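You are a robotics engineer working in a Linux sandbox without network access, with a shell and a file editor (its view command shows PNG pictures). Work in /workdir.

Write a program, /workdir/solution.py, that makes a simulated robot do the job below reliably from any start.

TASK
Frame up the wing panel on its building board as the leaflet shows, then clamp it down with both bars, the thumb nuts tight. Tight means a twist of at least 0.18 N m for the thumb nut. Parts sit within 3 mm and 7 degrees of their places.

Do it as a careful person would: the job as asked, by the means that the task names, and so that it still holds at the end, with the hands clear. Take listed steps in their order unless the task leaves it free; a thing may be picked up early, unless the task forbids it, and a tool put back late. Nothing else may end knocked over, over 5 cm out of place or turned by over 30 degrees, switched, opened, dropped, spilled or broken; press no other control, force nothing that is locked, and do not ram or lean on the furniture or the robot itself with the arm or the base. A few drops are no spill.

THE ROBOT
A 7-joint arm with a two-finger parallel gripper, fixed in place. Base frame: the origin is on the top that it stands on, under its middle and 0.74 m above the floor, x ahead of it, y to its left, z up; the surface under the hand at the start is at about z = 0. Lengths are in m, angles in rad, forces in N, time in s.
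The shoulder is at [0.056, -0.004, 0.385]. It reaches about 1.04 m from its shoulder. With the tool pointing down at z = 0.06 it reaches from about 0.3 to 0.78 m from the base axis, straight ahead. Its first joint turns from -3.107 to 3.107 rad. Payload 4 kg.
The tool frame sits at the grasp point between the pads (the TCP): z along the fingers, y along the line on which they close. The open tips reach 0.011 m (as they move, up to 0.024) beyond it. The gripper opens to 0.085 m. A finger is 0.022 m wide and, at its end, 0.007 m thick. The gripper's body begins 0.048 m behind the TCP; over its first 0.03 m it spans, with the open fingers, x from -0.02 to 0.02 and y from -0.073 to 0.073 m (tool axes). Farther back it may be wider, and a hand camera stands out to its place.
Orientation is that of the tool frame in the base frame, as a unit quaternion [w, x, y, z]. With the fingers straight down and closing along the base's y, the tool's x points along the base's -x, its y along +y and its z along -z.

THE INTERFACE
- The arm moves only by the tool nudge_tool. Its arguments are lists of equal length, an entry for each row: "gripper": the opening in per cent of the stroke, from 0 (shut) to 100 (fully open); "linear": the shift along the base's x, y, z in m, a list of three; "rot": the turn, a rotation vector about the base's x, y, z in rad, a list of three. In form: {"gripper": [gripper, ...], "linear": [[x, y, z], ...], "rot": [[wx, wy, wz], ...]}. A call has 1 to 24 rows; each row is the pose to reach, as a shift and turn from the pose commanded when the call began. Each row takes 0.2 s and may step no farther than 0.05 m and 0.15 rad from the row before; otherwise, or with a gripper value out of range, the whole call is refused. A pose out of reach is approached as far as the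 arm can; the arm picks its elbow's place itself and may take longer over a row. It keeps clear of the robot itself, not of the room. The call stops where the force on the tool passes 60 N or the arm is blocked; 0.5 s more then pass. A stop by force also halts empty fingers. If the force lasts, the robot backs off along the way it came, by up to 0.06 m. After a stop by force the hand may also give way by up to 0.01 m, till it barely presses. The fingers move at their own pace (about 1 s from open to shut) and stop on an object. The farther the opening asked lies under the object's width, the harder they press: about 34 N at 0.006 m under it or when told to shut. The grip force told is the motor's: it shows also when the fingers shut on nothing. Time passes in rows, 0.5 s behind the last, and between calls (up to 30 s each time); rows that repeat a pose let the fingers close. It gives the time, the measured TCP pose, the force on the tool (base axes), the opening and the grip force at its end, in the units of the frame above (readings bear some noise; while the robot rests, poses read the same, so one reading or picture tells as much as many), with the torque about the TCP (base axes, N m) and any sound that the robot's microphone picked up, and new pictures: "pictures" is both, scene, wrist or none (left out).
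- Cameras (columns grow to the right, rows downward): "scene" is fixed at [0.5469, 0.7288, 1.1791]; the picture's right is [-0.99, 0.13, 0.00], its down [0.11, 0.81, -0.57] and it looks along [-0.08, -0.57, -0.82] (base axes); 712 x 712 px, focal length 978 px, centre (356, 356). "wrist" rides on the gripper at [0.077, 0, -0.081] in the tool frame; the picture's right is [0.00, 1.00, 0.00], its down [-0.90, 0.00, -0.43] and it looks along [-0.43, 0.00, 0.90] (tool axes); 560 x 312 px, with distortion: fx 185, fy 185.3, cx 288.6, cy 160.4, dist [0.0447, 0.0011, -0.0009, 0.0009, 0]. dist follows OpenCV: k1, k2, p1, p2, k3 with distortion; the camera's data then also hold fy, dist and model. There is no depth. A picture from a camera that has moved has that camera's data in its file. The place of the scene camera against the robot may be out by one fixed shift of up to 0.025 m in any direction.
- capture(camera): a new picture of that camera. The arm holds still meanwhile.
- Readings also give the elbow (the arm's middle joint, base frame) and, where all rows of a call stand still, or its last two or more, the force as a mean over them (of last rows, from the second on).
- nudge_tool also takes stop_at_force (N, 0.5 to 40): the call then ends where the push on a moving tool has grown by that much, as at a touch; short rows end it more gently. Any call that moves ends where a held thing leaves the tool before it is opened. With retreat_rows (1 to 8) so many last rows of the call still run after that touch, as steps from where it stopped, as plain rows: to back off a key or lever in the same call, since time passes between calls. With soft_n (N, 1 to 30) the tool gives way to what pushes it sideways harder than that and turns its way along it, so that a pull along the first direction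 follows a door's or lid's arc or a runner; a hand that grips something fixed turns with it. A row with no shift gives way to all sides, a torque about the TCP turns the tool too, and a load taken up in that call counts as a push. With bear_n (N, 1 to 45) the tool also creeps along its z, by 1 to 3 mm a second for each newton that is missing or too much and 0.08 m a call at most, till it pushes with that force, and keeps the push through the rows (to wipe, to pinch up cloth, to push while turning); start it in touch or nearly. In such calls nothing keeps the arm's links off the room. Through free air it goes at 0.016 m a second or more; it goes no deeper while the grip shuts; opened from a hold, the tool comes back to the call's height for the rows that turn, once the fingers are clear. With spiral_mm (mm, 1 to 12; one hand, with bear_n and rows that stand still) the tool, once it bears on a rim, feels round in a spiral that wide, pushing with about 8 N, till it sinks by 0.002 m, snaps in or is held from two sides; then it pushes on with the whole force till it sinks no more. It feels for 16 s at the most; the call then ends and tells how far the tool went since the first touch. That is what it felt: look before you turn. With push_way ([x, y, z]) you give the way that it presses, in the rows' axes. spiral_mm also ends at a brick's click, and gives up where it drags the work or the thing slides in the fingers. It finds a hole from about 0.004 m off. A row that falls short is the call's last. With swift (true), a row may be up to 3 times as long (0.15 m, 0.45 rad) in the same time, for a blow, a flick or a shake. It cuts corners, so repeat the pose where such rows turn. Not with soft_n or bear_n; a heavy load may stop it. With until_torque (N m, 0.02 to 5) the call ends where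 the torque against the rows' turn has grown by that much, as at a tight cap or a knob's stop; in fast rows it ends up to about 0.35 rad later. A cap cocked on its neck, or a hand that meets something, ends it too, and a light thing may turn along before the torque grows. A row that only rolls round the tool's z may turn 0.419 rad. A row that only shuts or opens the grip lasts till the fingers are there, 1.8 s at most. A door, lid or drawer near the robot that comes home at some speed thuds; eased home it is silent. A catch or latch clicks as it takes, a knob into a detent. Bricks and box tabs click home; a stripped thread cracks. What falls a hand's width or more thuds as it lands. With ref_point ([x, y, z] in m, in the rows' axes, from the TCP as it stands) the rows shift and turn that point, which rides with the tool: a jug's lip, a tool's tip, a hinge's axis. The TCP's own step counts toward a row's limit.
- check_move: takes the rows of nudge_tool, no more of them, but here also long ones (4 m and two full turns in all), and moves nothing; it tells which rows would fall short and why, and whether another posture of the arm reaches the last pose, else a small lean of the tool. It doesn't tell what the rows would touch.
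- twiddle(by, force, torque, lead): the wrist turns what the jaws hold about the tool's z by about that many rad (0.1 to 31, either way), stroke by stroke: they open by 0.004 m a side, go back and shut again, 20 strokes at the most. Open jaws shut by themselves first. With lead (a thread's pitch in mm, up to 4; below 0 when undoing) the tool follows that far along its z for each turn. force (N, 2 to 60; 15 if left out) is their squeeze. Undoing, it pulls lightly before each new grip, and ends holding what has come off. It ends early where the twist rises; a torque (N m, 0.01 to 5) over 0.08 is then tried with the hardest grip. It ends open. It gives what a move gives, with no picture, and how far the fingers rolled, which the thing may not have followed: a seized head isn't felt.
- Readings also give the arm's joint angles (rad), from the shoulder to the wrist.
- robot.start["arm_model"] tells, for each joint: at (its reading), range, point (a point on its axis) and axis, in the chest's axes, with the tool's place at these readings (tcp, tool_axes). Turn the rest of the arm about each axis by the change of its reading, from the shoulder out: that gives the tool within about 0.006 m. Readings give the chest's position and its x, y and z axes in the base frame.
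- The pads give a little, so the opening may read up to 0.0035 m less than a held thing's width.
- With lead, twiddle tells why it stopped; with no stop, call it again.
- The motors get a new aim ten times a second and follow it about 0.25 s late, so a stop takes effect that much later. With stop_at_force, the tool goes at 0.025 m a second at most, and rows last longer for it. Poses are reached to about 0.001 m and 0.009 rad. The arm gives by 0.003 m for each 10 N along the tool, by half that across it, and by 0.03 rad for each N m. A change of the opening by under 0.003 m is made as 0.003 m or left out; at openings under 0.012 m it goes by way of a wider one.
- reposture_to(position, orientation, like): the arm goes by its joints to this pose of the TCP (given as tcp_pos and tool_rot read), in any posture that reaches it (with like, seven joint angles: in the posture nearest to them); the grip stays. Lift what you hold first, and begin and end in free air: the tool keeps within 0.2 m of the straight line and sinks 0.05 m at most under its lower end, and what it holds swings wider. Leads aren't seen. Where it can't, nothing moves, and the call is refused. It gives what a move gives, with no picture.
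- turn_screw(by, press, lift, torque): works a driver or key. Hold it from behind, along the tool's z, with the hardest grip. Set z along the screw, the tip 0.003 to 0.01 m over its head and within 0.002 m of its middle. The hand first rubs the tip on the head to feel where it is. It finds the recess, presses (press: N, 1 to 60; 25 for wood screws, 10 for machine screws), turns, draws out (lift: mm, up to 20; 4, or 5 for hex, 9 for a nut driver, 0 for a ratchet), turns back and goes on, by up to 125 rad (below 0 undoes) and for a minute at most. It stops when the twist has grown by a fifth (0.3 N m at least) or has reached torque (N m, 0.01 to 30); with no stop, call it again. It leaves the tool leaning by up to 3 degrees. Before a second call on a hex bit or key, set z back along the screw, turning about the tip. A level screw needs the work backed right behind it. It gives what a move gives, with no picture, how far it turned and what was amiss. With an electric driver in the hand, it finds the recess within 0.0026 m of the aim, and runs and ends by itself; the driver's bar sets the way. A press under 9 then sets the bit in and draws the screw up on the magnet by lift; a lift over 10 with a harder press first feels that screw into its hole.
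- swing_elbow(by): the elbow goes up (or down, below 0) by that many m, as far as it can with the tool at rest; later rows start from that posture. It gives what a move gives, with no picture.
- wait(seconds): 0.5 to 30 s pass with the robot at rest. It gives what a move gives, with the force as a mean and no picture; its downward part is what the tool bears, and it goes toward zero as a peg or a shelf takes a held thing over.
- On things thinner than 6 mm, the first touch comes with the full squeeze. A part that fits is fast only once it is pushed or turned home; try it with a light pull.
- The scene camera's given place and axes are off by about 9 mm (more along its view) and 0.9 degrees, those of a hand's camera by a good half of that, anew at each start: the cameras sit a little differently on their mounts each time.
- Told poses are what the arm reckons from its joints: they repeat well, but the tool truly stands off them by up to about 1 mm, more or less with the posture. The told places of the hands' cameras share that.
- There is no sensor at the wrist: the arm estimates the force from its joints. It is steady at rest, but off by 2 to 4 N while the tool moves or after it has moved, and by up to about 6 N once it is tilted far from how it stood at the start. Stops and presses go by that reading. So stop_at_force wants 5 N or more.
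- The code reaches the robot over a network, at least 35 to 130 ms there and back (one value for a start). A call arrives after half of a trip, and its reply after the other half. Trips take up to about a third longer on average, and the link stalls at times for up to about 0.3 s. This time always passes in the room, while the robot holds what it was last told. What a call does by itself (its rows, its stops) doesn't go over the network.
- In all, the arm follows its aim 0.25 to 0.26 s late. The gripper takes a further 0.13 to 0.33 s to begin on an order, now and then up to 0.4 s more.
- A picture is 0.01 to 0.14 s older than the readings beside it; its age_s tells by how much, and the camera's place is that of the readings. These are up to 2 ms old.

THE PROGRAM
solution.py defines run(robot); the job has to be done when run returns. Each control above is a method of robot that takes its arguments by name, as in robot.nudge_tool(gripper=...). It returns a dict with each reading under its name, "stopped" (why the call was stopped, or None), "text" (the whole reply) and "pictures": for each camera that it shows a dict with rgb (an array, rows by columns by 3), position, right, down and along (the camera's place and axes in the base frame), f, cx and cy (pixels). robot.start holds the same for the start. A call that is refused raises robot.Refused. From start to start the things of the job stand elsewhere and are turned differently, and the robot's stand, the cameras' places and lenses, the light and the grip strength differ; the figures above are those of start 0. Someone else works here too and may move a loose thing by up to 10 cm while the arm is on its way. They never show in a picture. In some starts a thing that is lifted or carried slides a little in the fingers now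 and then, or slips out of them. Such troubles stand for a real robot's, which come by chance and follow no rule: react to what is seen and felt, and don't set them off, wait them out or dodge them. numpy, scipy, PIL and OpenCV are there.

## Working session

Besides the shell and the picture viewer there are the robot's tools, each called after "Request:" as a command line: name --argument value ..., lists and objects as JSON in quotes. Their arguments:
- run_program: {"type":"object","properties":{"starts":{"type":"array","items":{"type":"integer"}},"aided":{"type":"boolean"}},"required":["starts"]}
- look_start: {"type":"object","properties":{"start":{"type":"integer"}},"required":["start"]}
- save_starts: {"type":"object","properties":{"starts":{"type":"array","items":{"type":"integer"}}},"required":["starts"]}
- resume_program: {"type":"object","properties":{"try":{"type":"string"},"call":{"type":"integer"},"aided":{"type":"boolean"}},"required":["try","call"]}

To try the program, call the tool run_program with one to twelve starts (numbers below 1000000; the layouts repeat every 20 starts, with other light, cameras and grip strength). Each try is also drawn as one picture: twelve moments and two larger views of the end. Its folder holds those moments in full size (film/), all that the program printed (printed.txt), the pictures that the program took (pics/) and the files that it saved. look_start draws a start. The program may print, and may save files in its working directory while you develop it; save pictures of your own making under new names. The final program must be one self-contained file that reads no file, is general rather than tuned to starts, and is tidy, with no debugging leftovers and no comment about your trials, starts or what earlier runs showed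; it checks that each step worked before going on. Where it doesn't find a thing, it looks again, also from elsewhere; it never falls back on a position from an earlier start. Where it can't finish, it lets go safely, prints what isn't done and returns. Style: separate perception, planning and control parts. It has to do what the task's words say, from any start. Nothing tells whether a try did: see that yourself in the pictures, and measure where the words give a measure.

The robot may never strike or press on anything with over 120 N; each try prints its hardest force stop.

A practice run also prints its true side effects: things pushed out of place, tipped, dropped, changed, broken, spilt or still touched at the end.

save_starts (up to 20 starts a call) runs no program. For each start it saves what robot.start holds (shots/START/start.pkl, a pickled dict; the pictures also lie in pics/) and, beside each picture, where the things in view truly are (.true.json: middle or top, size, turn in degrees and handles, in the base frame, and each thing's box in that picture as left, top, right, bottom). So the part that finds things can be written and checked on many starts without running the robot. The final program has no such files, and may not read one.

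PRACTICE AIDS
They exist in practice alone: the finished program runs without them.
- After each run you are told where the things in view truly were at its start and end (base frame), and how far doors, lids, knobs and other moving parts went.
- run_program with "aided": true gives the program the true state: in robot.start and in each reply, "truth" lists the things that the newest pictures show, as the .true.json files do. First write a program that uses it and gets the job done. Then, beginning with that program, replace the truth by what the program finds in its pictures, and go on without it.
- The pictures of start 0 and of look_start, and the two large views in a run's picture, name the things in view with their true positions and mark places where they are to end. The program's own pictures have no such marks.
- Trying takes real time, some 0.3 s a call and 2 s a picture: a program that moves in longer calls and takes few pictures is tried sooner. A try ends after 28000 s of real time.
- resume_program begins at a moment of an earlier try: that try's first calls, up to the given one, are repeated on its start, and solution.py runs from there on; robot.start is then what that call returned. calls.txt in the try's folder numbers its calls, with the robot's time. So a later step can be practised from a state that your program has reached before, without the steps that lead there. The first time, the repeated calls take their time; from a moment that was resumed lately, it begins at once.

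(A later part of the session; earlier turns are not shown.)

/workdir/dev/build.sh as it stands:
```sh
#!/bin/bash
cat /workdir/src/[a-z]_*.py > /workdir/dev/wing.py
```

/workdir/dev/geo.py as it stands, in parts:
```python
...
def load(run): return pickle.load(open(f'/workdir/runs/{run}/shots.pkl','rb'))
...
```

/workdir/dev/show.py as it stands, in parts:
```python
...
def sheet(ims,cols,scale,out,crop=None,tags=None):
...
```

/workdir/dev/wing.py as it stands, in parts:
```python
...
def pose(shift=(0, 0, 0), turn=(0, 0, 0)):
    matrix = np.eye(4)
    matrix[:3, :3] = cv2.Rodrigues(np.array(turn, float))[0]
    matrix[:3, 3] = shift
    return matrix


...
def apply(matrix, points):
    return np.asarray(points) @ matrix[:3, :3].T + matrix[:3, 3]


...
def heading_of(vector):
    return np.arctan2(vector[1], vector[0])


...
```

```bash
cd /workdir; cat src/b_kit.py; cat src/d_planning.py
```

```text
# ======================================================================================
# The kit and the hand
# ======================================================================================

class Kind:
    """A kind of part. Its frame is at its middle, with the axes that it has on the board.

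    colour names the paint that shows it best and gives the range of its own tint; along is its
    long axis; symmetries are the turns that leave it as it is.
    """

    def __init__(self, name, prisms, colour, along, symmetries=()):
        self.name, self.prisms, self.along = name, prisms, along
        self.paint, *self.tint = colour
        self.across = 1 - along
        self.symmetries = [pose()] + [pose(turn=turn) for turn in symmetries]
        self.corners = np.vstack([prism.corners for prism in prisms])
        self.size = np.ptp(self.corners, axis=0)
        samples = []
        for start, end, face, other_face in (edge for prism in prisms for edge in prism.edges):
            count = int(np.clip(norm(end - start) / (3 * MM), 2, 40))
            samples += [(start + (end - start) * share, unit(end - start), face, other_face)
                        for share in (np.arange(count) + 1) / (count + 1)]
        self.points, self.tangents, self.faces, self.other_faces = np.swapaxes(samples, 0, 1)


def spar_prisms(height):
    floor = -height / 2
    return [box((-193, 164), (-1.5, 1.5), (floor, -floor)),
            box((164, 193), (-1.5, 1.5), (floor, floor + 4)),
            box((170.5, 180.5), (-1.5, 1.5), (floor + 4, floor + 11))]


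def strip_prisms(section):
    return [Prism(0, -177, 177, section)]


LIGHT_WOOD, DARK_WOOD = ("warm", 0.08, 0.45), ("warm", 0.4, 1.0)
RED, GOLD, GREEN = ("warm", 0.4, 1.0), ("warm", 0.45, 1.0), ("green", 0.1, 1.0)
HALF_TURNS = np.pi * np.eye(3)
RIB_PRISMS = [Prism(0, -1.5, 1.5, [
    (-51, -9.5), (51, -9.5), (51, -2), (34, 2.5), (19, 5.8), (3, 8.5), (-11, 9.5), (-21, 9.5),
    (-30, 8.6), (-38, 6.8), (-45, 4.3), (-51, 1)])]

MAIN_SPAR = Kind("main spar", spar_prisms(16), DARK_WOOD, 0)
REAR_SPAR = Kind("rear spar", spar_prisms(11), LIGHT_WOOD, 0)
TRAILING_EDGE = Kind("trailing edge", strip_prisms(
    [(-11, -3.5), (11, -3.5), (11, -2), (-11, 3.5)]), LIGHT_WOOD, 0)
LEADING_EDGE = Kind("leading edge", strip_prisms(
    [(3, -5.25), (3, 5.25), (0, 4.5), (-2.3, 2), (-3, -1), (-3, -5.25)]), LIGHT_WOOD, 0)
STRINGER = Kind("top stringer", [box((-177, 177), (-2.5, 2.5), (-3.5, 3.5))], RED, 0, HALF_TURNS)
ROOT_RIB = Kind("root rib", RIB_PRISMS, DARK_WOOD, 1)
WING_RIB = Kind("wing rib", RIB_PRISMS, LIGHT_WOOD, 1)
TIP_BLOCK = Kind("tip block", [Prism(2, -5, 5, [
    (-18.5, 56), (-18.5, -56), (-2.3, -53.9), (9.5, -44.4), (16.4, -29.2), (18.6, -7.8),
    (17.6, 18.3), (11.5, 38.6), (-0.1, 50.9)])], LIGHT_WOOD, 1)
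BAR = Kind("bar", [box((-7, 7), (-86, 86), (-4, 4))], GREEN, 1, HALF_TURNS)
NUT = Kind("thumb nut", [cylinder(0, 0, 25.5, (-7, 7), sides=16)], GOLD, 1, HALF_TURNS[:1])

RIB_STATIONS = np.arange(-187, 156, 38)
POST_STATIONS = (-130, 98)
PIN_Y, STUD_Y, STUD_TOP = -69, 85, 57

# The leaflet's steps, in their order: what goes in, and where its middle ends.
STEPS = [(kind, pose(np.array(middle) * MM)) for kind, middle in [
    (MAIN_SPAR, (-4, -21, 26)),
    (REAR_SPAR, (-4, 29, 23.5)),
    (TRAILING_EDGE, (-20, 62.2, 21.5)),
    *((ROOT_RIB, (x, 0, 27.5)) for x in RIB_STATIONS[:2]),
    *((WING_RIB, (x, 0, 27.5)) for x in RIB_STATIONS[2:]),
    (LEADING_EDGE, (-20, -54, 23.25)),
    (STRINGER, (-20, 0, 32.5)),
    (TIP_BLOCK, (179, 2.9, 27)),
    *((BAR, (x, 8, 41)) for x in POST_STATIONS),
    *((NUT, (x, STUD_Y, 52)) for x in POST_STATIONS)]]

BOARD_X, BOARD_Y, BOARD_TOP, BOARD_RIM = (-207, 208), (-84, 99), 12, 4
# Lines printed on the plan, as (place, width).
RIB_LINES = [(x, 3) for x in RIB_STATIONS]
SPAN_LINES = [(-54, 6), (-21, 3), (0, 5), (29, 3), (62.2, 22)]
JIG_BLOCKS = [box((-205, -197.3), (-60, 75), (12, 25)),
              *(box((x - 4, x + 4), (-62.7, 78.6), (12, 23)) for x in POST_STATIONS),
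              *(box((x, x + 8), (y - 5, y + 5), (12, 25))
                for x, y in ((157.3, -54), (157.3, 62), (189.3, -21), (189.3, 29)))]
POSTS = [cylinder(x, y, diameter, zs) for x in POST_STATIONS
         for y, top in ((PIN_Y, 50), (STUD_Y, STUD_TOP))
         for diameter, zs in ((12, (12, 37)), (6.5, (37, top)))]
BOARD_SLAB = box(BOARD_X, BOARD_Y, (0, BOARD_TOP))
BOARD_RIMS = [
    *(box((x, x + inward), BOARD_Y, (0, 12.1)) for x, inward in zip(BOARD_X, (4, -4))),
    *(box(BOARD_X, (y, y + inward), (0, 12.1)) for y, inward in zip(BOARD_Y, (4, -4)))]

STROKE = 85 * MM
WRIST_BEHIND_TCP = 0.3095
HAND_BODY = [box((-42, 42), (-45, 45), (-320, -75)), box((-62, -30), (-22, 22), (-100, -55)),
             box((40, 102), (-25, 25), (-120, -68)), box((0, 82), (-47, 47), (-165, -112))]
ROBOT_STAND = [box((-100, 122), (-132, 222), (55, 102)), cylinder(0, 50, 190, (0, 55)),
               cylinder(60, 0, 110, (100, 440)), cylinder(-60, 170, 90, (100, 1200))]


def tip_reach(opening):
    """How far the fingertips reach beyond the TCP."""
    link = 57 * MM
    return np.sqrt(link ** 2 - (opening / 2 - 5 * MM) ** 2) - 34.5 * MM


def finger_prisms(opening):
    inner, tip = opening / 2 / MM, tip_reach(opening) / MM
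    prisms = []
    for side in (1, -1):
        outlines = (
            (11, itertools.product((inner, inner + 7), (tip - 36, tip))),
            (7, itertools.product((inner + 7, inner + 13), (tip - 42, tip - 5))),
            (17, [(inner + 2.5, tip - 33), (inner + 14, tip - 33), (20, -90), (6, -90)]),
            (12, [(inner + 12, tip - 42), (inner + 30, tip - 40), (inner + 33, tip - 48),
                  (max(66, inner + 30), -66), (30, -90)]))
        prisms += [Prism(0, -half, half, np.array(list(outline)) * (side, 1))
                   for half, outline in outlines]
    return prisms


# ======================================================================================
# Planning
# ======================================================================================

class Chain:
    """The arm's kinematics, in the base frame."""

    def __init__(self, start):
        model, chest = start["arm_model"], np.array(start["chest position"])
        self.home = np.array(model["at"])
        self.points, self.axes = np.array(model["point"]) + chest, unit(np.array(model["axis"]))
        self.limits = np.array(model["range"])
        self.tool = pose_from_axes(model["tcp"] + chest, model["tool_axes"])
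        self.shoulder = np.r_[self.points[0, :2], self.points[1, 2]]

    def forward(self, joints):
        """The tool's pose, and its motion for a turn of each joint."""
        link, points, axes = np.eye(4), [], []
        for point, axis, angle in zip(self.points, self.axes, joints - self.home):
            points.append(apply(link, point))
            axes.append(link[:3, :3] @ axis)
            link = link @ pose(point, axis * angle) @ pose(-point)
        tool = link @ self.tool
        return tool, np.vstack([np.cross(axes, tool[:3, 3] - points).T, np.transpose(axes)])
```

```bash
cd /workdir; cat src/c_perception.py
```

```text
# ======================================================================================
# Perception
# ======================================================================================

# A picture with the readings beside it: the tool's told pose, the joint angles and the opening.
Shot = namedtuple("Shot", "camera picture tool joints opening")


def told_camera(picture):
    return pose_from_axes(picture["position"], [picture[key] for key in ("right", "down", "along")])


def project(picture, camera, points):
    """The pixels of points, and which of them are within the picture."""
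    local = (points - camera[:3, 3]) @ camera[:3, :3]
    x, y = np.moveaxis(local[..., :2] / np.maximum(local[..., 2:], 1e-3), -1, 0)
    k1, k2, p1, p2, k3 = picture.get("dist", np.zeros(5))
    r2 = np.minimum(x * x + y * y, 9.0)
    radial = 1 + r2 * (k1 + r2 * (k2 + r2 * k3))
    column = picture["cx"] + picture["f"] * (x * radial + 2 * p1 * x * y + p2 * (r2 + 2 * x * x))
    row = picture["cy"] + picture.get("fy", picture["f"]) * (
        y * radial + p1 * (r2 + 2 * y * y) + 2 * p2 * x * y)
    height, width = picture["rgb"].shape[:2]
    within = (local[..., 2] > 0.02) & (column > 3) & (column < width - 4)
    return np.stack([column, row], axis=-1), within & (row > 3) & (row < height - 4)


def sample(image, pixels):
    return ndimage.map_coordinates(image, [pixels[..., 1], pixels[..., 0]], order=1, mode="nearest")


def ground_grid(middle, half_size, step):
    xs, ys = (centre + np.arange(-half, half, step) for centre, half in zip(middle, half_size))
    return np.stack(np.broadcast_arrays(xs[None, :], ys[:, None], 0.0), axis=-1)


def rectify(image, pixels):
    return cv2.remap(image, pixels.astype(np.float32), None, cv2.INTER_LINEAR)


def peaks(profiles, offsets):
    """The place and height of each profile's top, and whether that lies clear of the ends."""
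    rows = np.arange(len(profiles))
    best = profiles.argmax(axis=1)
    inner = np.clip(best, 1, len(offsets) - 2)
    before, top, after = (profiles[rows, inner + k] for k in (-1, 0, 1))
    shift = np.clip(0.5 * (before - after) / (before - 2 * top + after - 1e-12), -1, 1)
    return offsets[inner] + shift * (offsets[1] - offsets[0]), top, best == inner


def jacobian(function):
    """The derivative of a function of a small twist."""
    here = function(np.zeros(6))
    return np.stack([(function(1e-6 * axis) - here) / 1e-6 for axis in np.eye(6)], axis=-1)


def robust_step(slopes, misses, scale, noise, prior_miss, prior_spread):
    """The step that best removes the misses, with outliers discounted, and its information."""
    step = np.zeros(slopes.shape[1])
    for _ in range(8):
        weights = 1 / (1 + ((misses - slopes @ step) / scale) ** 2) ** 2 / noise ** 2
        information = slopes.T @ (slopes * weights[:, None]) + np.diag(prior_spread ** -2.0)
        step = np.linalg.solve(information,
                               slopes.T @ (weights * misses) + prior_miss / prior_spread ** 2)
    return step, information


class Plan:
    """Finds the building board in a picture by what is printed on it."""

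    Sighting = namedtuple("Sighting", "camera information matches")
    STEP = 3 * MM

    def __init__(self):
        marks = [(x, y, 1, 0, width) for x, width in RIB_LINES for y in range(-47, 48, 4)
                 if all(abs(y - line) > 4 for line, _ in SPAN_LINES)]
        marks += [(x, y, 0, 1, width) for y, width in SPAN_LINES for x in range(-183, 152, 4)
                  if abs(x - RIB_STATIONS).min() > 5 and min(abs(x - s) for s in POST_STATIONS) > 8]
        marks = np.array(marks, float)
        self.points = np.insert(marks[:, :2], 2, BOARD_TOP, axis=1) * MM
        self.across = np.insert(marks[:, 2:4], 2, 0, axis=1)
        self.half_widths = marks[:, 4] * MM / 2
        self.template, self.template_corner = self._draw()

    def _draw(self):
        """The board from above, as warmth and lightness."""
        corner = np.array([BOARD_X[0], BOARD_Y[0]]) - 9
        image = np.zeros((BOARD_Y[1] + 9 - corner[1], BOARD_X[1] + 9 - corner[0], 2), np.float32)

        def fill(xs, ys, look):
            (left, top), (right, bottom) = np.round(np.c_[xs, ys] - corner).astype(int)
            image[top:bottom, left:right] = look

        image[:] = -0.05, 0.55
        fill(BOARD_X, BOARD_Y, (0.45, 0.55))
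        inset = np.array([BOARD_RIM, -BOARD_RIM])
        fill(BOARD_X + inset, BOARD_Y + inset, (0, 1))
        for y, width in SPAN_LINES:
            fill((-197, 157), (y - width / 2, y + width / 2), (-0.13, 0.85))
        for x, width in RIB_LINES:
            fill((x - width / 2, x + width / 2), (-51, 51), (0.4 if x < -130 else -0.3, 0.45))
        for block in JIG_BLOCKS:
            low, high = block.corners.min(axis=0) / MM, block.corners.max(axis=0) / MM
            fill((low[0], high[0]), (low[1], high[1]), (-0.35, 0.6))
        shrink = MM / self.STEP
        small = cv2.resize(image, None, fx=shrink, fy=shrink, interpolation=cv2.INTER_AREA)
        return self._sharpened(small), (corner + 0.5 / shrink) * MM

    @staticmethod
    def _sharpened(image):
        band = cv2.GaussianBlur(image, (0, 0), 1.0) - cv2.GaussianBlur(image, (0, 0), 5.0)
        return band * np.float32([1, 0.25])

    def _guesses(self, picture, camera, middle, radius, yaws, lifts):
        """The best matching camera poses, for a board turned by any of the yaws."""
        rgb = cv2.GaussianBlur(picture["rgb"].astype(np.float32), (0, 0), 0.8)
        light = rgb.mean(axis=2)
        looks = np.dstack([(rgb[..., 0] - rgb[..., 2]) / (rgb[..., 0] + rgb[..., 2] + 40),
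                           light / np.percentile(light, 98)]).astype(np.float32)
        grid = ground_grid((0, 0), (radius + 0.23, radius + 0.11), self.STEP) + BOARD_TOP * MM * Z
        guesses = []
        for yaw, lift in itertools.product(yaws, lifts):
            frame = pose((*middle, lift), yaw * Z)
            pixels, _ = project(picture, inv(frame) @ camera, grid)
            scores = cv2.matchTemplate(self._sharpened(rectify(looks, pixels)), self.template,
                                       cv2.TM_CCORR)
            _, score, _, (column, row) = cv2.minMaxLoc(scores)
            board = frame @ pose((*(grid[row, column, :2] - self.template_corner), 0))
            guesses.append((score, inv(board) @ camera))
        return [guess for _, guess in sorted(guesses, key=lambda entry: -entry[0])[:4]]

    def _measure(self, picture, camera, reach):
        """Which marks are seen, where, and the picture's direction across each."""
        red = picture["rgb"][..., 0] / np.float32(255)
        along = np.cross(self.across, Z)
        pixels, within = project(picture, camera, self.points)
        zoom = norm(project(picture, camera, self.points + MM * self.across)[0] - pixels, axis=1)
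        offsets = np.linspace(-reach, reach, 41)

        def shade(place):
            line = self.points[:, None] + self.across[:, None] * (place[:, None] + offsets)[..., None]
            return sum(sample(red, project(picture, camera, line + k * MM * along[:, None])[0])
                       for k in (-1.2, 0, 1.2)) / 3

        margin = np.maximum(0.6, 0.8 / np.maximum(zoom, 0.2)) * MM
        sides = np.array([shade(side * (self.half_widths + margin))
                          - shade(side * (self.half_widths - margin)) for side in (1, -1)])
        depth = ndimage.gaussian_filter1d(sides.sum(axis=0), 0.4 * MM / np.ptp(offsets[:2]), axis=1)
        place, _, clear = peaks(depth, offsets)
        weak, strong = np.sort(sides[:, np.arange(len(depth)), depth.argmax(axis=1)], axis=0)
        seen = within & clear & (zoom > 0.4) & (weak > 0.03) & (weak > 0.55 * strong)
        found = (self.points + self.across * place[:, None])[seen]
        pixels = project(picture, camera, found)[0]
        tangents = unit(project(picture, camera, found + MM * along[seen])[0] - pixels)
        return seen, pixels, tangents[:, ::-1] * (1, -1)

    def refine(self, picture, camera, reaches=(7, 4, 2, 1.5, 1.5)):
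        """The camera's pose that puts the plan's lines on the picture's, or None."""
        for reach in reaches:
            seen, pixels, normals = self._measure(picture, camera, reach * MM)
            if seen.sum() < 60:
                return None

            def places(twist):
                shown = project(picture, camera @ twisted(twist), self.points[seen])[0]
                return ((shown - pixels) * normals).sum(axis=1)

            slopes, misses = jacobian(places), -places(np.zeros(6))
            step, information = robust_step(slopes, misses, 0.4 * reach, 0.4, np.zeros(6),
                                            np.full(6, 0.03))
            camera = camera @ twisted(step)
        good = np.abs(misses - slopes @ step) < 0.4
        if min((good & (self.across[seen, axis] > 0)).sum() for axis in (0, 1)) < 35:
            return None
        return self.Sighting(camera, information, good.sum())

    def search(self, picture, camera, middle, radius, yaws, lifts=(0,)):
        """The best sighting of a board within a radius of the middle, or None."""
        sightings = [self.refine(picture, guess)
                     for guess in self._guesses(picture, camera, middle, radius, yaws, lifts)]
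        return max(filter(None, sightings), key=lambda sighting: sighting.matches, default=None)

    def paper_colour(self, picture, camera):
        spots = np.array([(x + 19, y, BOARD_TOP) for x in RIB_STATIONS[:-1]
                          for y in (-40, -11, 14, 40)]) * MM
        pixels, within = project(picture, camera, spots)
        columns, rows = pixels[within].round().astype(int).T
        colours = picture["rgb"][rows, columns].astype(float)
        return colours[(colours.max(axis=1) < 250) & (colours.min(axis=1) > 100)]


class Calibration:
    """Where the board stands, how the hand's camera sits, and how far the joints read off."""

    # Spreads of the camera's mount, of the board's pose and of the joints' offsets.
    SPREAD = np.r_[[0.007] * 3, [0.01] * 3, 0.03, 0.03, 0.0005, 0.0003, 0.0003, 0.05, [0.0015] * 7]
    SIGHTING_FLOOR = np.diag(np.r_[[0.0001] * 3, [0.0003] * 3] ** 2)

    def __init__(self, chain, board):
        self.chain, self.board = chain, board
        self.mount, self.offsets = np.eye(4), np.zeros(7)
        self.scene_camera = None
        self.white = {}

    def from_told(self, joints):
        """Takes told poses at about these joint angles to the board frame."""
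        tool, slopes = self.chain.forward(joints)
        error = slopes @ self.offsets
        return inv(self.board) @ pose(tool[:3, 3] + error[:3], error[3:]) @ pose(-tool[:3, 3])

    def camera(self, shot):
        if shot.camera == "scene":
            return self.scene_camera
        return self.from_told(shot.joints) @ told_camera(shot.picture) @ self.mount

    def fit(self, sightings):
        """Fits itself to pairs of a wrist shot and a sighting; gives each pair's miss."""
        level = pose((*self.board[:2, 3], 0), heading_of(self.board[:3, 0]) * Z)
        weights = [np.linalg.cholesky(inv(inv(seen.information) + self.SIGHTING_FLOOR)).T
                   for _, seen in sightings]

        def misses(scaled):
            values = scaled * self.SPREAD
            self.mount, self.offsets = twisted(values[:6]), values[12:]
            self.board = level @ twisted(values[6:12])
            return [twist_of(inv(seen.camera) @ self.camera(shot)) for shot, seen in sightings]

        def residuals(scaled):
            return np.concatenate([w @ miss for w, miss in zip(weights, misses(scaled))] + [scaled])

        best = least_squares(residuals, np.zeros(len(self.SPREAD)), diff_step=None).x
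        best = least_squares(residuals, best, loss="soft_l1", f_scale=2.0).x
        return norm(np.array(misses(best))[:, :3], axis=1)


class View:
    """A calibrated picture, with the paints that make the parts stand out from their ground."""

    def __init__(self, shot, calibration):
        self.picture, self.camera = shot.picture, calibration.camera(shot)
        self.eye = self.camera[:3, 3]
        self.tool = calibration.from_told(shot.joints) @ shot.tool
        self.hand = placed(finger_prisms(shot.opening)
                           + (HAND_BODY if shot.camera == "scene" else []), self.tool)
        self.rgb = cv2.GaussianBlur(shot.picture["rgb"].astype(np.float32), (0, 0), 0.5)
        self.rgb /= calibration.white[shot.camera]
        self.paints = {name: self.tint(self.rgb, name, 0.5) for name in ("warm", "green")}

    @staticmethod
    def tint(rgb, paint, damping):
        red, green, blue = np.moveaxis(rgb, -1, 0)
        if paint == "warm":
            return (red - blue) / (red + blue + damping)
        other = np.maximum(red, blue)
        return 1.5 * (green - other) / (green + other + damping)

    def project(self, points):
        return project(self.picture, self.camera, points)

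    def mask(self, solids, grow):
        """The pixels that placed prisms cover, widened by some pixels."""
        covered = np.zeros(self.rgb.shape[:2], np.uint8)
        shares = np.linspace(0, 1, 9)[:, None, None]
        for prism, at in solids:
            starts, ends = (apply(at, [edge[k] for edge in prism.edges]) for k in (0, 1))
            points = starts + shares * (ends - starts)
            ahead = (points - self.eye) @ self.camera[:3, 2] > 0.01
            pixels = np.clip(self.project(points)[0], -2000, 2000).round().astype(np.int32)
            pieces = [pixels[k:k + 2][ahead[k:k + 2]] for k in range(8)]
            if np.ptp(prism.corners, axis=0).max() < 0.15:
                pieces = [pixels[ahead]]
            for piece in pieces:
                if len(piece) > 2:
                    cv2.fillConvexPoly(covered, cv2.convexHull(piece), 1)
        return cv2.dilate(covered, np.ones((2 * grow + 1,) * 2, np.uint8)) > 0
```

```bash
cd /workdir; cat dev/lib1.py; cat dev/e7.py; cat dev/base.py; cat dev/show.py; cat dev/t8.py
```

```text
import sys; sys.path.insert(0,'/workdir/dev')
from geo import *
import planfit, cal, time
from base import Kin, quat, q2R, toolR
D=np.radians
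def tip(w): return 0.011+(0.05705*np.sqrt(1-((w/2-0.005)/0.05705)**2)-0.043)*13/14
class Arm:
    def __init__(s,robot):
        s.r=robot; s.last=robot.start; s.g=100.; s.shots=[]; s.K=Kin(robot.start); s.cmd=s.meas(); s.TB=np.eye(4)
    def meas(s): return T(q2R(s.last['tool_rot']),s.last['tcp_pos'])
    def at(s): return inv(s.TB)@s.meas()
    def go(s,M,w=None,step=0.04,rstep=0.12,hold=0,**kw):
        M=s.TB@M
        if w is not None: s.g=w/0.085*100
        while True:
            d=M[:3,3]-s.cmd[:3,3]; r=Rot.from_matrix(M[:3,:3]@s.cmd[:3,:3].T).as_rotvec()
            n=max(1,int(np.ceil(max(np.linalg.norm(d)/step,np.linalg.norm(r)/rstep)))); m=min(n,24-hold)
            f=[(i+1)/n for i in range(m)]+[m/n]*hold
            s.last=s.r.nudge_tool(gripper=[s.g]*len(f),linear=[(d*k).tolist() for k in f],rot=[(r*k).tolist() for k in f],**kw)
            if s.last['stopped']:
                s.cmd=s.meas()
                print('stop',s.last['stopped'],file=s.log)
                if not kw and 'left the tool' not in s.last['stopped']: s.save(); raise RuntimeError(s.last['stopped'])
                return False
            s.cmd=T(rv(r*m/n)@s.cmd[:3,:3],s.cmd[:3,3]+d*m/n)
            if m==n: return True
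    def grip(s,w,n=2):
        s.g=w/0.085*100; s.last=s.r.nudge_tool(gripper=[s.g]*n,linear=[[0,0,0]]*n,rot=[[0,0,0]]*n); return s.last['width']
    def rep(s,M,like=None):
        M=s.TB@M
        q=s.K.ik(M[:3,3],M[:3,:3]) if like is None else np.array(like)
        if q is None: print('no ik'); return False
        try: s.last=s.r.reposture_to(position=M[:3,3].tolist(),orientation=quat(M[:3,:3]),like=q.tolist())
        except s.r.Refused as e: print('refused',e); return False
        if s.last['stopped']: s.save(); raise RuntimeError(s.last['stopped'])
        s.cmd=M; return True
    def shot(s,tag,cam='wrist'):
        r=s.r.capture(camera=cam)
        s.shots.append(dict(tag=tag,cam=cam,pic=r['pictures'][cam],p=s.meas()[:3,3],R=s.meas()[:3,:3],width=s.last['width'],q=s.last['joint angles'],truth=r.get('truth'),TB=s.TB))
        return r
    def save(s): pickle.dump(s.shots,open('shots.pkl','wb'))
    def say(s,tag,M=None):
        e='' if M is None else (1000*np.r_[s.at()[:3,3]-M[:3,3],Rot.from_matrix(s.at()[:3,:3]@M[:3,:3].T).as_rotvec()]).round(1)
        print(tag,e,'F',(s.TB[:3,:3].T@s.last['force']).round(1),'w %.1f'%(1000*s.last['width']),s.last['grasp_force'],(s.last['stopped'] or '')[:40],file=s.log)
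def things(r):
    t=r['truth']; return t['things'] if isinstance(t,dict) else t
def pose(p,az,pitch=0): return T(toolR(az,pitch),p)
def up(M,d): M=M.copy(); M[2,3]+=d; return M
def calibrate(a,start):
    a.TB=cal.Wof(start)@se(np.array([0.0045,-0.1735,0,0,0,0]))
    n=len(a.shots)
    a.go(up(a.at(),0.0))
    for k,(p,az) in enumerate([([-0.05,0.06,0.14],-90),([-0.1,0.0,0.09],180),([0.0,0.0,0.09],180),([0.0,0.0,0.09],0),([-0.1,0.0,0.09],0)]):
        M=pose(p,D(az))
        if a.rep(M): a.shot('cal%d'%k)
    C,TB,x=cal.calib(a.shots[n:],start); assert abs(x[:3]).max()<0.03 and abs(x[6:9]).max()<0.004; a.TB=TB; a.X=se(x[:6]); 
    pickle.dump((TB,x),open('cal.pkl','wb'))
import sys; sys.path.insert(0,'/workdir/dev')
from lib1 import *
import os
RIBU=-0.187+0.038*np.arange(10)
def tr(x,y,z,yaw=0): return T(Rz(yaw),[x,y,z])
def grasp(axis,at,ztip,w,flip,lean,cross=0):
    az=(0 if axis==0 else np.pi/2)+flip*np.pi
    R=toolR(az,lean)@rv([cross,0,0])
    p=np.array([*at,ztip+0.011*abs(np.sin(lean))])-R[:,2]*tip(w)
    return T(R,p)
def reach(a,M):
    M=a.TB@M; w=M[:3,3]-0.3095*M[:3,2]-[0.06,0,0.385]; d=np.linalg.norm(w)
    q7=np.arctan2(M[1,0],M[0,0])-np.arctan2(w[1],w[0]); q7=(q7+np.pi)%(2*np.pi)-np.pi
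    return d,q7
def plan(a,S,P,axis,at,ztip,w):
    best=None
    for flip in (0,1):
      for cross in D([0,3,-3,6,-6,9,-9]):
        for lean in D(np.arange(-30,31,2.5)):
            G=grasp(axis,at,ztip,w,flip,lean,cross); r=np.array([reach(a,up(X@G,h)) for X in (S,P) for h in (0,0.06)])
            if r[:,0].min()<0.256 or r[:,0].max()>0.725 or abs(r[:,1]).max()>2.6: continue
            c=abs(lean)+6*abs(cross)+0.05*abs(r[:,1]).max()
            if best is None or c<best[0]: best=(c,G,flip,np.degrees(lean),np.degrees(cross))
    return best
def run(robot):
    log=open('log.txt','w'); start=int(os.getcwd().split('start')[-1]); a=Arm(robot); a.log=log; calibrate(a,start); y0=np.degrees(lg(a.TB)[5])
    def seen(r,name): return [((inv(a.TB)@[*t['centre'],1])[:3],(t['yaw']-y0+180)%360-180,t['tilt']) for t in things(r) if t['name']==name]
    def near(r,name,p):
        L=seen(r,name)
        return min(L,key=lambda t:np.linalg.norm(t[0]-p)) if L else None
    def tell(tag,r,name,X,c):
        t=near(r,name,(X@[*c,1])[:3])
        if t is None: print('   ',tag,'unseen'); return
        e=(inv(X)@[*t[0],1])[:3]-c; ey=(t[1]-np.degrees(lg(X)[5])+90)%180-90
        if abs(e).max()>0.002 or t[2]>1 or abs(ey)>1: print(a.tag,tag,(e*1000).round(1),'yaw %.1f'%ey,'tilt',t[2],'w',a.last['width'])
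    def over(M):
        a.go(up(a.at(),max(0,0.12-a.at()[2,3])))
        M=up(M,0.12-M[2,3])
        if abs(lg(inv(a.at())@M)[5])>0.5: assert a.rep(M)
        else: a.go(M)
    def job(name,S,P,c,axis,at,ztip,w,drop=0,op=0.011,tag=None,fix=None):
        tag=tag or name; b=plan(a,S,P,axis,at,ztip,w)
        if b is None: print(name,'no plan'); return
        G=b[1]; a.tag=tag
        a.g=(w+op)/0.085*100; over(S@G); a.go(up(S@G,0.03),hold=1); r=a.shot(tag+'_pre'); tell('pre',r,name,S,c)
        t=near(r,name,(S@[*c,1])[:3]); e=(inv(S)@[*t[0],1])[:3]-c; ey=(t[1]-np.degrees(lg(S)[5])+90)%180-90
        if abs(e[:2]).max()>0.0016 or abs(ey)>1.5: S=S@tr(*(c+e)[:2],0,D(ey))@tr(*-np.array(c[:2]),0); a.go(up(S@G,0.03),hold=1)
        a.go(S@G,step=0.01,hold=1); a.say('  at',S@G); a.grip(0); a.say('  grip',S@G); t0=a.last['time_s']
        H=0.066-P[2,3]
        for k,(M,st) in enumerate(((up(S@G,H+P[2,3]-S[2,3]),0.02),(up(P@G,H),0.04),(up(P@G,0.024),0.02))):
            if not a.go(M,step=st,hold=int(k==2)):
                print(tag,'LOST phase',k,a.last['stopped'][:17],'dt %.1f'%(a.last['time_s']-t0),'at',(a.at()@inv(G))[:3,3].round(3)); robot.wait(seconds=1)
                a.go(up(a.at(),0.05),w=0.085); r=a.shot(tag+'_lost'); a.shot(tag+'_lost','scene'); t=near(r,name,(a.at()@inv(G))[:3,3]); print('   lies',t[0].round(3),'yaw %.0f'%t[1],'tilt',t[2]); return
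            if k==0: tell('lift',a.last,name,a.at()@inv(G),c)
        a.say('  hover',up(P@G,0.024)); tell('hover',a.shot(tag+'_hover'),name,a.at()@inv(G),c)
        a.go(up(P@G,drop or -0.002),step=0.003,stop_at_force=9); a.say('  down',P@G)
        a.grip(w+op); a.go(up(a.at(),0.05),step=0.02); tell('after',a.shot(tag+'_after'),name,P,c)
    try:
        job('main spar',tr(-0.004,0.1735,0.012),tr(-0.004,-0.021,0.018),[0,0,0.008],0,(0,0),0.002,0.003)
        job('rear spar',tr(-0.004,0.1955,0.012),tr(-0.004,0.029,0.018),[0,0,0.0055],0,(0,0),0.001,0.003)
        job('trailing edge strip',tr(-0.02,0.2475,0.012),tr(-0.02,0.0622,0.018),[0,0,0.0035],0,(0,0),-0.002,0.022,op=0.007)
        src=[-0.3253,-0.2713,-0.2443,-0.2983,-0.3523,0.2437,0.2707,0.2977,0.3247,0.3517]
        for i in range(10):
            job('root rib' if i<2 else 'wing rib',tr(src[i],0.0305,0.008),tr(RIBU[i],0,0.018),[0,0,0.0095],1,(0,0.004),0.008,0.003,tag='rib%d'%i)
        job('leading edge strip',tr(-0.02,0.1505,0.012),tr(-0.02,-0.054,0.018),[0,0,0.005],0,(0.004,0),-0.001,0.006)
        job('top stringer',tr(-0.02,0.2175,0.012),tr(-0.02,0,0.029),[0,0,0.0035],0,(0.004,0),-0.002,0.005)
        t=near(robot.start,'wing tip block',[0.26,0.17,0.017])
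        if t is None: t=([0.26,0.17,0.017],0)
        job('wing tip block',tr(*t[0][:2],0.012,D(t[1])),tr(0.179,0.0028,0.022),[0,0,0.005],1,(0,0.008),0.004,0.037,drop=0.011,op=0.010)
        a.g=100; over(pose([0.33,0.12,0.12],D(-90))); r=a.shot('nuts')
        a.shot('end','scene')
    except RuntimeError as e: print(a.tag,e); a.shot('fail','scene'); a.shot('fail')
    finally: a.save(); log.close()
import numpy as np, pickle, os, time
from scipy.spatial.transform import Rotation as Rot
np.set_printoptions(precision=4,suppress=True,linewidth=160)
def q2R(q): return Rot.from_quat([q[1],q[2],q[3],q[0]]).as_matrix()
def rv(v): return Rot.from_rotvec(v).as_matrix()
def Rz(a): return rv([0,0,a])
class Arm:
    def __init__(s,robot):
        s.r=robot; s.last=robot.start; s.g=100.; s.shots=[]
    @property
    def p(s): return np.array(s.last['tcp_pos'],float)
    @property
    def R(s): return q2R(s.last['tool_rot'])
    def go(s,p,R=None,g=None,step=0.04,rstep=0.12,hold=0,**kw):
        if g is not None: s.g=g
        if R is None: R=s.R
        while True:
            d=np.array(p)-s.p; w=Rot.from_matrix(R@s.R.T).as_rotvec()
            n=max(1,int(np.ceil(max(np.linalg.norm(d)/step,np.linalg.norm(w)/rstep))))
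            m=min(n,24-hold)
            f=[(i+1)/n for i in range(m)]+[m/n]*hold
            s.last=s.r.nudge_tool(gripper=[s.g]*len(f),linear=[(d*k).tolist() for k in f],rot=[(w*k).tolist() for k in f],**kw)
            if s.last['stopped']: print('stopped',s.last['stopped']); return False
            if m==n: return True
    def shot(s,tag,cam='wrist'):
        r=s.r.capture(camera=cam)
        s.shots.append(dict(tag=tag,cam=cam,pic=r['pictures'][cam],p=s.p,R=s.R,width=s.last['width'],q=s.last['joint angles'],truth=r.get('truth')))
        return r
    def save(s): pickle.dump(s.shots,open('shots.pkl','wb'))
def frame(robot):
    T=robot.start['truth']
    T=T['things'] if isinstance(T,dict) else T
    m=[t for t in T if t['name']=='main spar'][0]
    return Rz(np.radians(m['yaw'])),np.array([*m['centre'][:2],0])
DOWN=np.array([[-1,0,0],[0,1,0],[0,0,-1.]])
CAM=np.array([0.077,0,-0.081])
def toolR(az,pitch=0):
    """az: direction (in W) in which the camera looks; pitch: tool tilted that way"""
    return Rz(az)@rv([0,-pitch,0])@DOWN
class Kin:
    def __init__(s,start):
        m=start['arm_model']; s.q0=np.array(m['at']); s.pt=np.array(m['point']); s.ax=np.array(m['axis']); s.ax/=np.linalg.norm(s.ax,axis=1)[:,None]
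        U,_,V=np.linalg.svd(np.array(m['tool_axes']).T); s.R0=U@V; s.p0=np.array(m['tcp']); s.c=np.array(start['chest position']); s.rng=np.array(m['range'])
    def fk(s,q):
        R=np.eye(3);t=s.c.copy();A=[];P=[]
        for i in range(7):
            A.append(R@s.ax[i]);P.append(R@s.pt[i]+t)
            r=rv(s.ax[i]*(q[i]-s.q0[i])); t=t+R@(s.pt[i]-r@s.pt[i]); R=R@r
        p=R@s.p0+t;A=np.array(A)
        return p,R@s.R0,np.vstack([np.cross(A,p-np.array(P)).T,A.T])
    def ik(s,p,R):
        best=None
        for q3 in (0,0.5,-0.5,1,-1):
          for q7 in (0,2,-2):
            q=np.array([np.arctan2(p[1],p[0]-0.06),0.8,q3,1.8,0,0.6,q7])
            for it in range(60):
                pp,RR,J=s.fk(q); e=np.r_[p-pp,Rot.from_matrix(R@RR.T).as_rotvec()]; J=J.copy(); J[:,2]=0
                d=J.T@np.linalg.solve(J@J.T+1e-4*np.eye(6),e); q=np.clip(q+d*min(1,0.4/(abs(d).max()+1e-9)),s.rng[:,0]+0.03,s.rng[:,1]-0.03)
                if np.abs(e).max()<1e-4: return q
        return None
def quat(R):
    x,y,z,w=Rot.from_matrix(R).as_quat(); return [w,x,y,z]
import pickle, sys, cv2, numpy as np
def load(run): return pickle.load(open(f'/workdir/runs/{run}/shots.pkl','rb'))
def sheet(ims,cols,scale,out,crop=None,tags=None):
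    o=[]
    for k,im in enumerate(ims):
        if crop: im=im[crop[1]:crop[3],crop[0]:crop[2]]
        im=cv2.resize(im,None,fx=scale,fy=scale,interpolation=cv2.INTER_CUBIC)[...,::-1].copy()
        if tags: cv2.putText(im,tags[k],(4,16),0,0.5,(0,0,255),1)
        o.append(im)
    while len(o)%cols: o.append(o[0]*0)
    cv2.imwrite(out,np.vstack([np.hstack(o[i:i+cols]) for i in range(0,len(o),cols)]))
import pickle,time,cal
from wing import *
np.set_printoptions(precision=3,suppress=True,linewidth=170)
P=Plan()
for i in range(20):
    s=pickle.load(open(f'/workdir/shots/{i}/start.pkl','rb')); TB=cal.Wof(i)@pose([0.0043,-0.1735,0]); o=[]
    for c in ('scene','wrist'):
        t=time.time(); pic=s['pictures'][c]; g=P.search(pic,told_camera(pic),(0.35,0),0.4,np.arange(0,360,4)*DEG)
        o.append(None if g is None else (int(g.matches),(1000*twist_of(inv(TB)@told_camera(pic)@inv(g.camera))).round().astype(int).tolist(),round(time.time()-t,1)))
    print(i,*o)
```

View /workdir/start0/pics/000_scene.png

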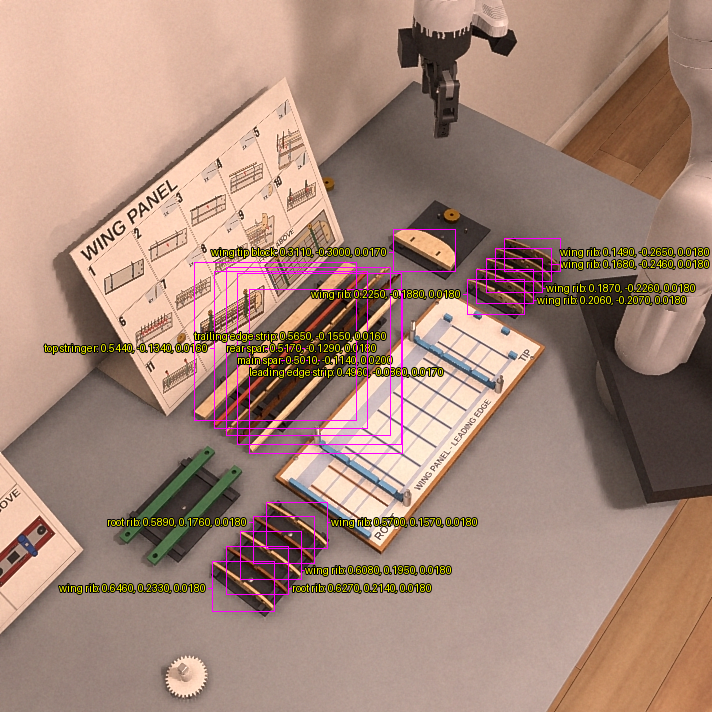

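```bash
cd /workdir/dev; cat > t9.py <<'E'
import pickle,cal
from wing import *
np.set_printoptions(precision=4,suppress=True,linewidth=170)
for i in range(20):
    s=pickle.load(open(f'/workdir/shots/{i}/start.pkl','rb')); TB=cal.Wof(i)@pose([0.0043,-0.1735,0])
    print(i,np.array(s['tcp_pos']),np.round(s['joint angles'],2),apply(inv(TB),s['tcp_pos']).round(2),apply(inv(TB),[0.06,0,0]).round(2),round(np.degrees(heading_of(TB[:3,0]))))
S=pickle.load(open('/workdir/runs/011_start7/shots.pkl','rb'))
for s in S[:30]:
    print(s['tag'],(s['p']*1000).round(1),np.degrees(Rotation.from_matrix(s['R']).as_euler('xyz')).round(2))
E
bash build.sh; python t9.py; ls ../runs/011_start7 ../runs/011_start7/film; ls ../v | tail -50
```

```text
0 [ 0.3203 -0.2883  0.3127] [-0.78  0.29  0.08  1.83 -0.03  1.02 -2.27] [0.25 0.17 0.31] [ 0.23 -0.22  0.  ] -135
1 [ 0.4602 -0.2889  0.3596] [-0.41  0.48  0.36  1.4  -0.17  1.29 -2.37] [0.15 0.27 0.36] [ 0.23 -0.22  0.  ] -135
2 [ 0.5272 -0.1327  0.3085] [ 0.25  0.61  0.88  1.54 -0.48  1.23 -2.44] [0.09 0.21 0.31] [ 0.33 -0.22  0.  ] -135
3 [0.4245 0.2071 0.3235] [ 0.11  0.4  -0.56  1.7   0.24  1.1   2.4 ] [-0.04  0.16  0.32] [ 0.17 -0.2   0.  ] -90
4 [ 0.5306 -0.1725  0.3059] [ 0.07  0.6   0.71  1.48 -0.41  1.21 -2.44] [0.02 0.24 0.31] [ 0.23 -0.22  0.  ] -135
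5 [0.5051 0.2002 0.3512] [ 0.03  0.56 -0.66  1.41  0.34  1.29  2.44] [-0.18 -0.05  0.35] [ 0.28 -0.22  0.  ] -135
6 [ 0.5371 -0.0832  0.2646] [ 0.31  0.64  0.78  1.61 -0.5   1.1  -2.53] [0.05 0.18 0.26] [ 0.33 -0.22  0.  ] -135
7 [0.4053 0.3279 0.3156] [ 0.65  0.48 -0.16  1.53  0.08  1.13  2.31] [-0.16  0.14  0.32] [ 0.17 -0.2   0.  ] -90
8 [ 0.5742 -0.0397  0.259 ] [ 0.39  0.72  0.81  1.5  -0.55  1.16 -2.62] [0.21 0.31 0.26] [ 0.17 -0.2   0.  ] -90
9 [ 0.4594 -0.0264  0.3592] [-0.92  0.7  -1.46  1.68  0.7   1.42  2.5 ] [-0.14 -0.19  0.36] [ 0.26 -0.21  0.  ] 180
10 [0.5384 0.0785 0.3043] [-0.43  0.74 -1.06  1.51  0.66  1.28  2.43] [-0.07  0.06  0.3 ] [ 0.33 -0.22  0.  ] -135
11 [0.4974 0.0059 0.3553] [-0.74  0.75 -1.4   1.57  0.75  1.46  2.44] [-0.18 -0.22  0.36] [ 0.26 -0.21  0.  ] 180
12 [ 0.4299 -0.2173  0.2898] [-0.23  0.42  0.43  1.76 -0.2   1.01 -2.41] [0.17 0.2  0.29] [ 0.28 -0.22  0.  ] -135
13 [ 0.3625 -0.3617  0.3327] [-0.83  0.44  0.07  1.52 -0.03  1.17 -2.24] [0.17 0.25 0.33] [ 0.13 -0.22  0.  ] -135
14 [ 0.467  -0.2771  0.3387] [-0.37  0.5   0.37  1.44 -0.19  1.23 -2.38] [0.24 0.26 0.34] [ 0.33 -0.22  0.  ] -135
15 [ 0.525  -0.1409  0.3086] [ 0.23  0.61  0.88  1.54 -0.48  1.23 -2.42] [-0.    0.21  0.31] [ 0.23 -0.22  0.  ] -135
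16 [0.4279 0.2785 0.295 ] [ 0.49  0.48 -0.23  1.62  0.12  1.06  2.39] [-0.11  0.17  0.3 ] [ 0.17 -0.2   0.  ] -90
17 [0.3859 0.254  0.3179] [ 0.48  0.35 -0.23  1.74  0.09  1.06  2.4 ] [-0.34  0.19  0.32] [-0.39 -0.22  0.  ] -45
18 [0.346  0.3029 0.358 ] [ 0.75  0.3  -0.08  1.65  0.02  1.18  2.31] [-0.19 -0.23  0.36] [ 0.23 -0.22  0.  ] -135
19 [ 0.5033 -0.2055  0.2947] [-0.11  0.55  0.52  1.54 -0.29  1.12 -2.45] [0.06 0.24 0.29] [ 0.23 -0.22  0.  ] -135
cal0 [321.5 219.4 140.2] [179.77   0.23  -0.12]
cal1 [261.9 270.   90.1] [179.92  -0.24 -89.84]
cal2 [260.9 169.1  90.1] [179.76   0.08 -90.16]
cal3 [261.5 169.8  89.6] [179.76   0.08  89.84]
cal4 [261.8 269.3  89.7] [-179.84   -0.     90.08]
main spar_pre [435.3 174.3  68.6] [180.     2.43  89.84]
main spar_hover [240.5 174.9  68.6] [-179.92    2.51   89.84]
main spar_after [240.3 174.8  96.5] [180.     2.27  89.84]
rear spar_pre [456.9 173.7  66.6] [179.92   0.24  89.68]
rear spar_hover [289.7 173.6  66.9] [179.92   0.24  89.68]
rear spar_after [290.3 173.4  97.5] [179.84   0.16  89.59]
trailing edge strip_pre [508.7 189.3  63.6] [-180.     -0.32   89.84]
trailing edge strip_hover [323.3 189.5  63.7] [-179.76   -0.08   89.84]
trailing edge strip_after [323.4 190.7  91.2] [-180.     -0.49   89.84]
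rib0_pre [297.4 494.8  70.2] [180.     0.    -0.34]
rib0_hover [266.2 356.6  74.2] [180.     0.    -0.34]
rib0_after [266.3 357.   98.4] [-179.89    0.     -0.34]
rib1_pre [297.2 441.4  70. ] [180.     0.11  -0.34]
rib1_hover [266.6 318.3  74.1] [180.     0.11  -0.34]
rib1_after [267.2 318.4  98.4] [-179.89    0.     -0.34]
rib2_pre [297.2 413.9  70.1] [180.     0.11  -0.23]
rib2_hover [266.1 280.1  74.2] [180.     0.11  -0.34]
rib2_after [266.7 280.6 100.3] [-179.89    0.11   -0.34]
rib3_pre [297.6 467.8  70.2] [-179.89    0.11   -0.34]
rib3_hover [265.9 242.6  73.9] [180.     0.11  -0.34]
rib3_after [266.4 242.6 100.5] [-179.89    0.11   -0.34]
rib4_pre [297.5 521.7  70.2] [180.     0.11  -0.23]
rib4_hover [265.5 204.7  74.3] [180.     0.11  -0.23]
rib4_after [265.3 204.3 106.7] [-179.89    0.11   -0.34]
rib5_pre [294.6 -74.1  70.4] [179.99   2.18  -0.46]
../runs/011_start7:
cal.pkl
calls.txt
film
film.png
log.txt
pics
printed.txt
shots.pkl
solution.py

../runs/011_start7/film:
00_0s.png
01_28s.png
02_51s.png
03_67s.png
04_90s.png
05_106s.png
06_132s.png
07_156s.png
08_196s.png
09_231s.png
10_292s.png
11_311s.png
a.png
b.png
c.png
d.png
m0.png
m1.png
m2.png
m3.png
m4.png
```

```bash
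cd /workdir/dev; python - <<'E'
from show import *
S=load('011_start7')
pick=[s for s in S if s['tag'] in ('rib2_pre','rib2_hover','rib2_after','rear spar_hover','wing tip block_hover','nuts')]
sheet([s['pic']['rgb'] for s in pick],2,1.5,'/workdir/v/a.png',tags=[s['tag'] for s in pick])
E
```

```text
(no output)
```

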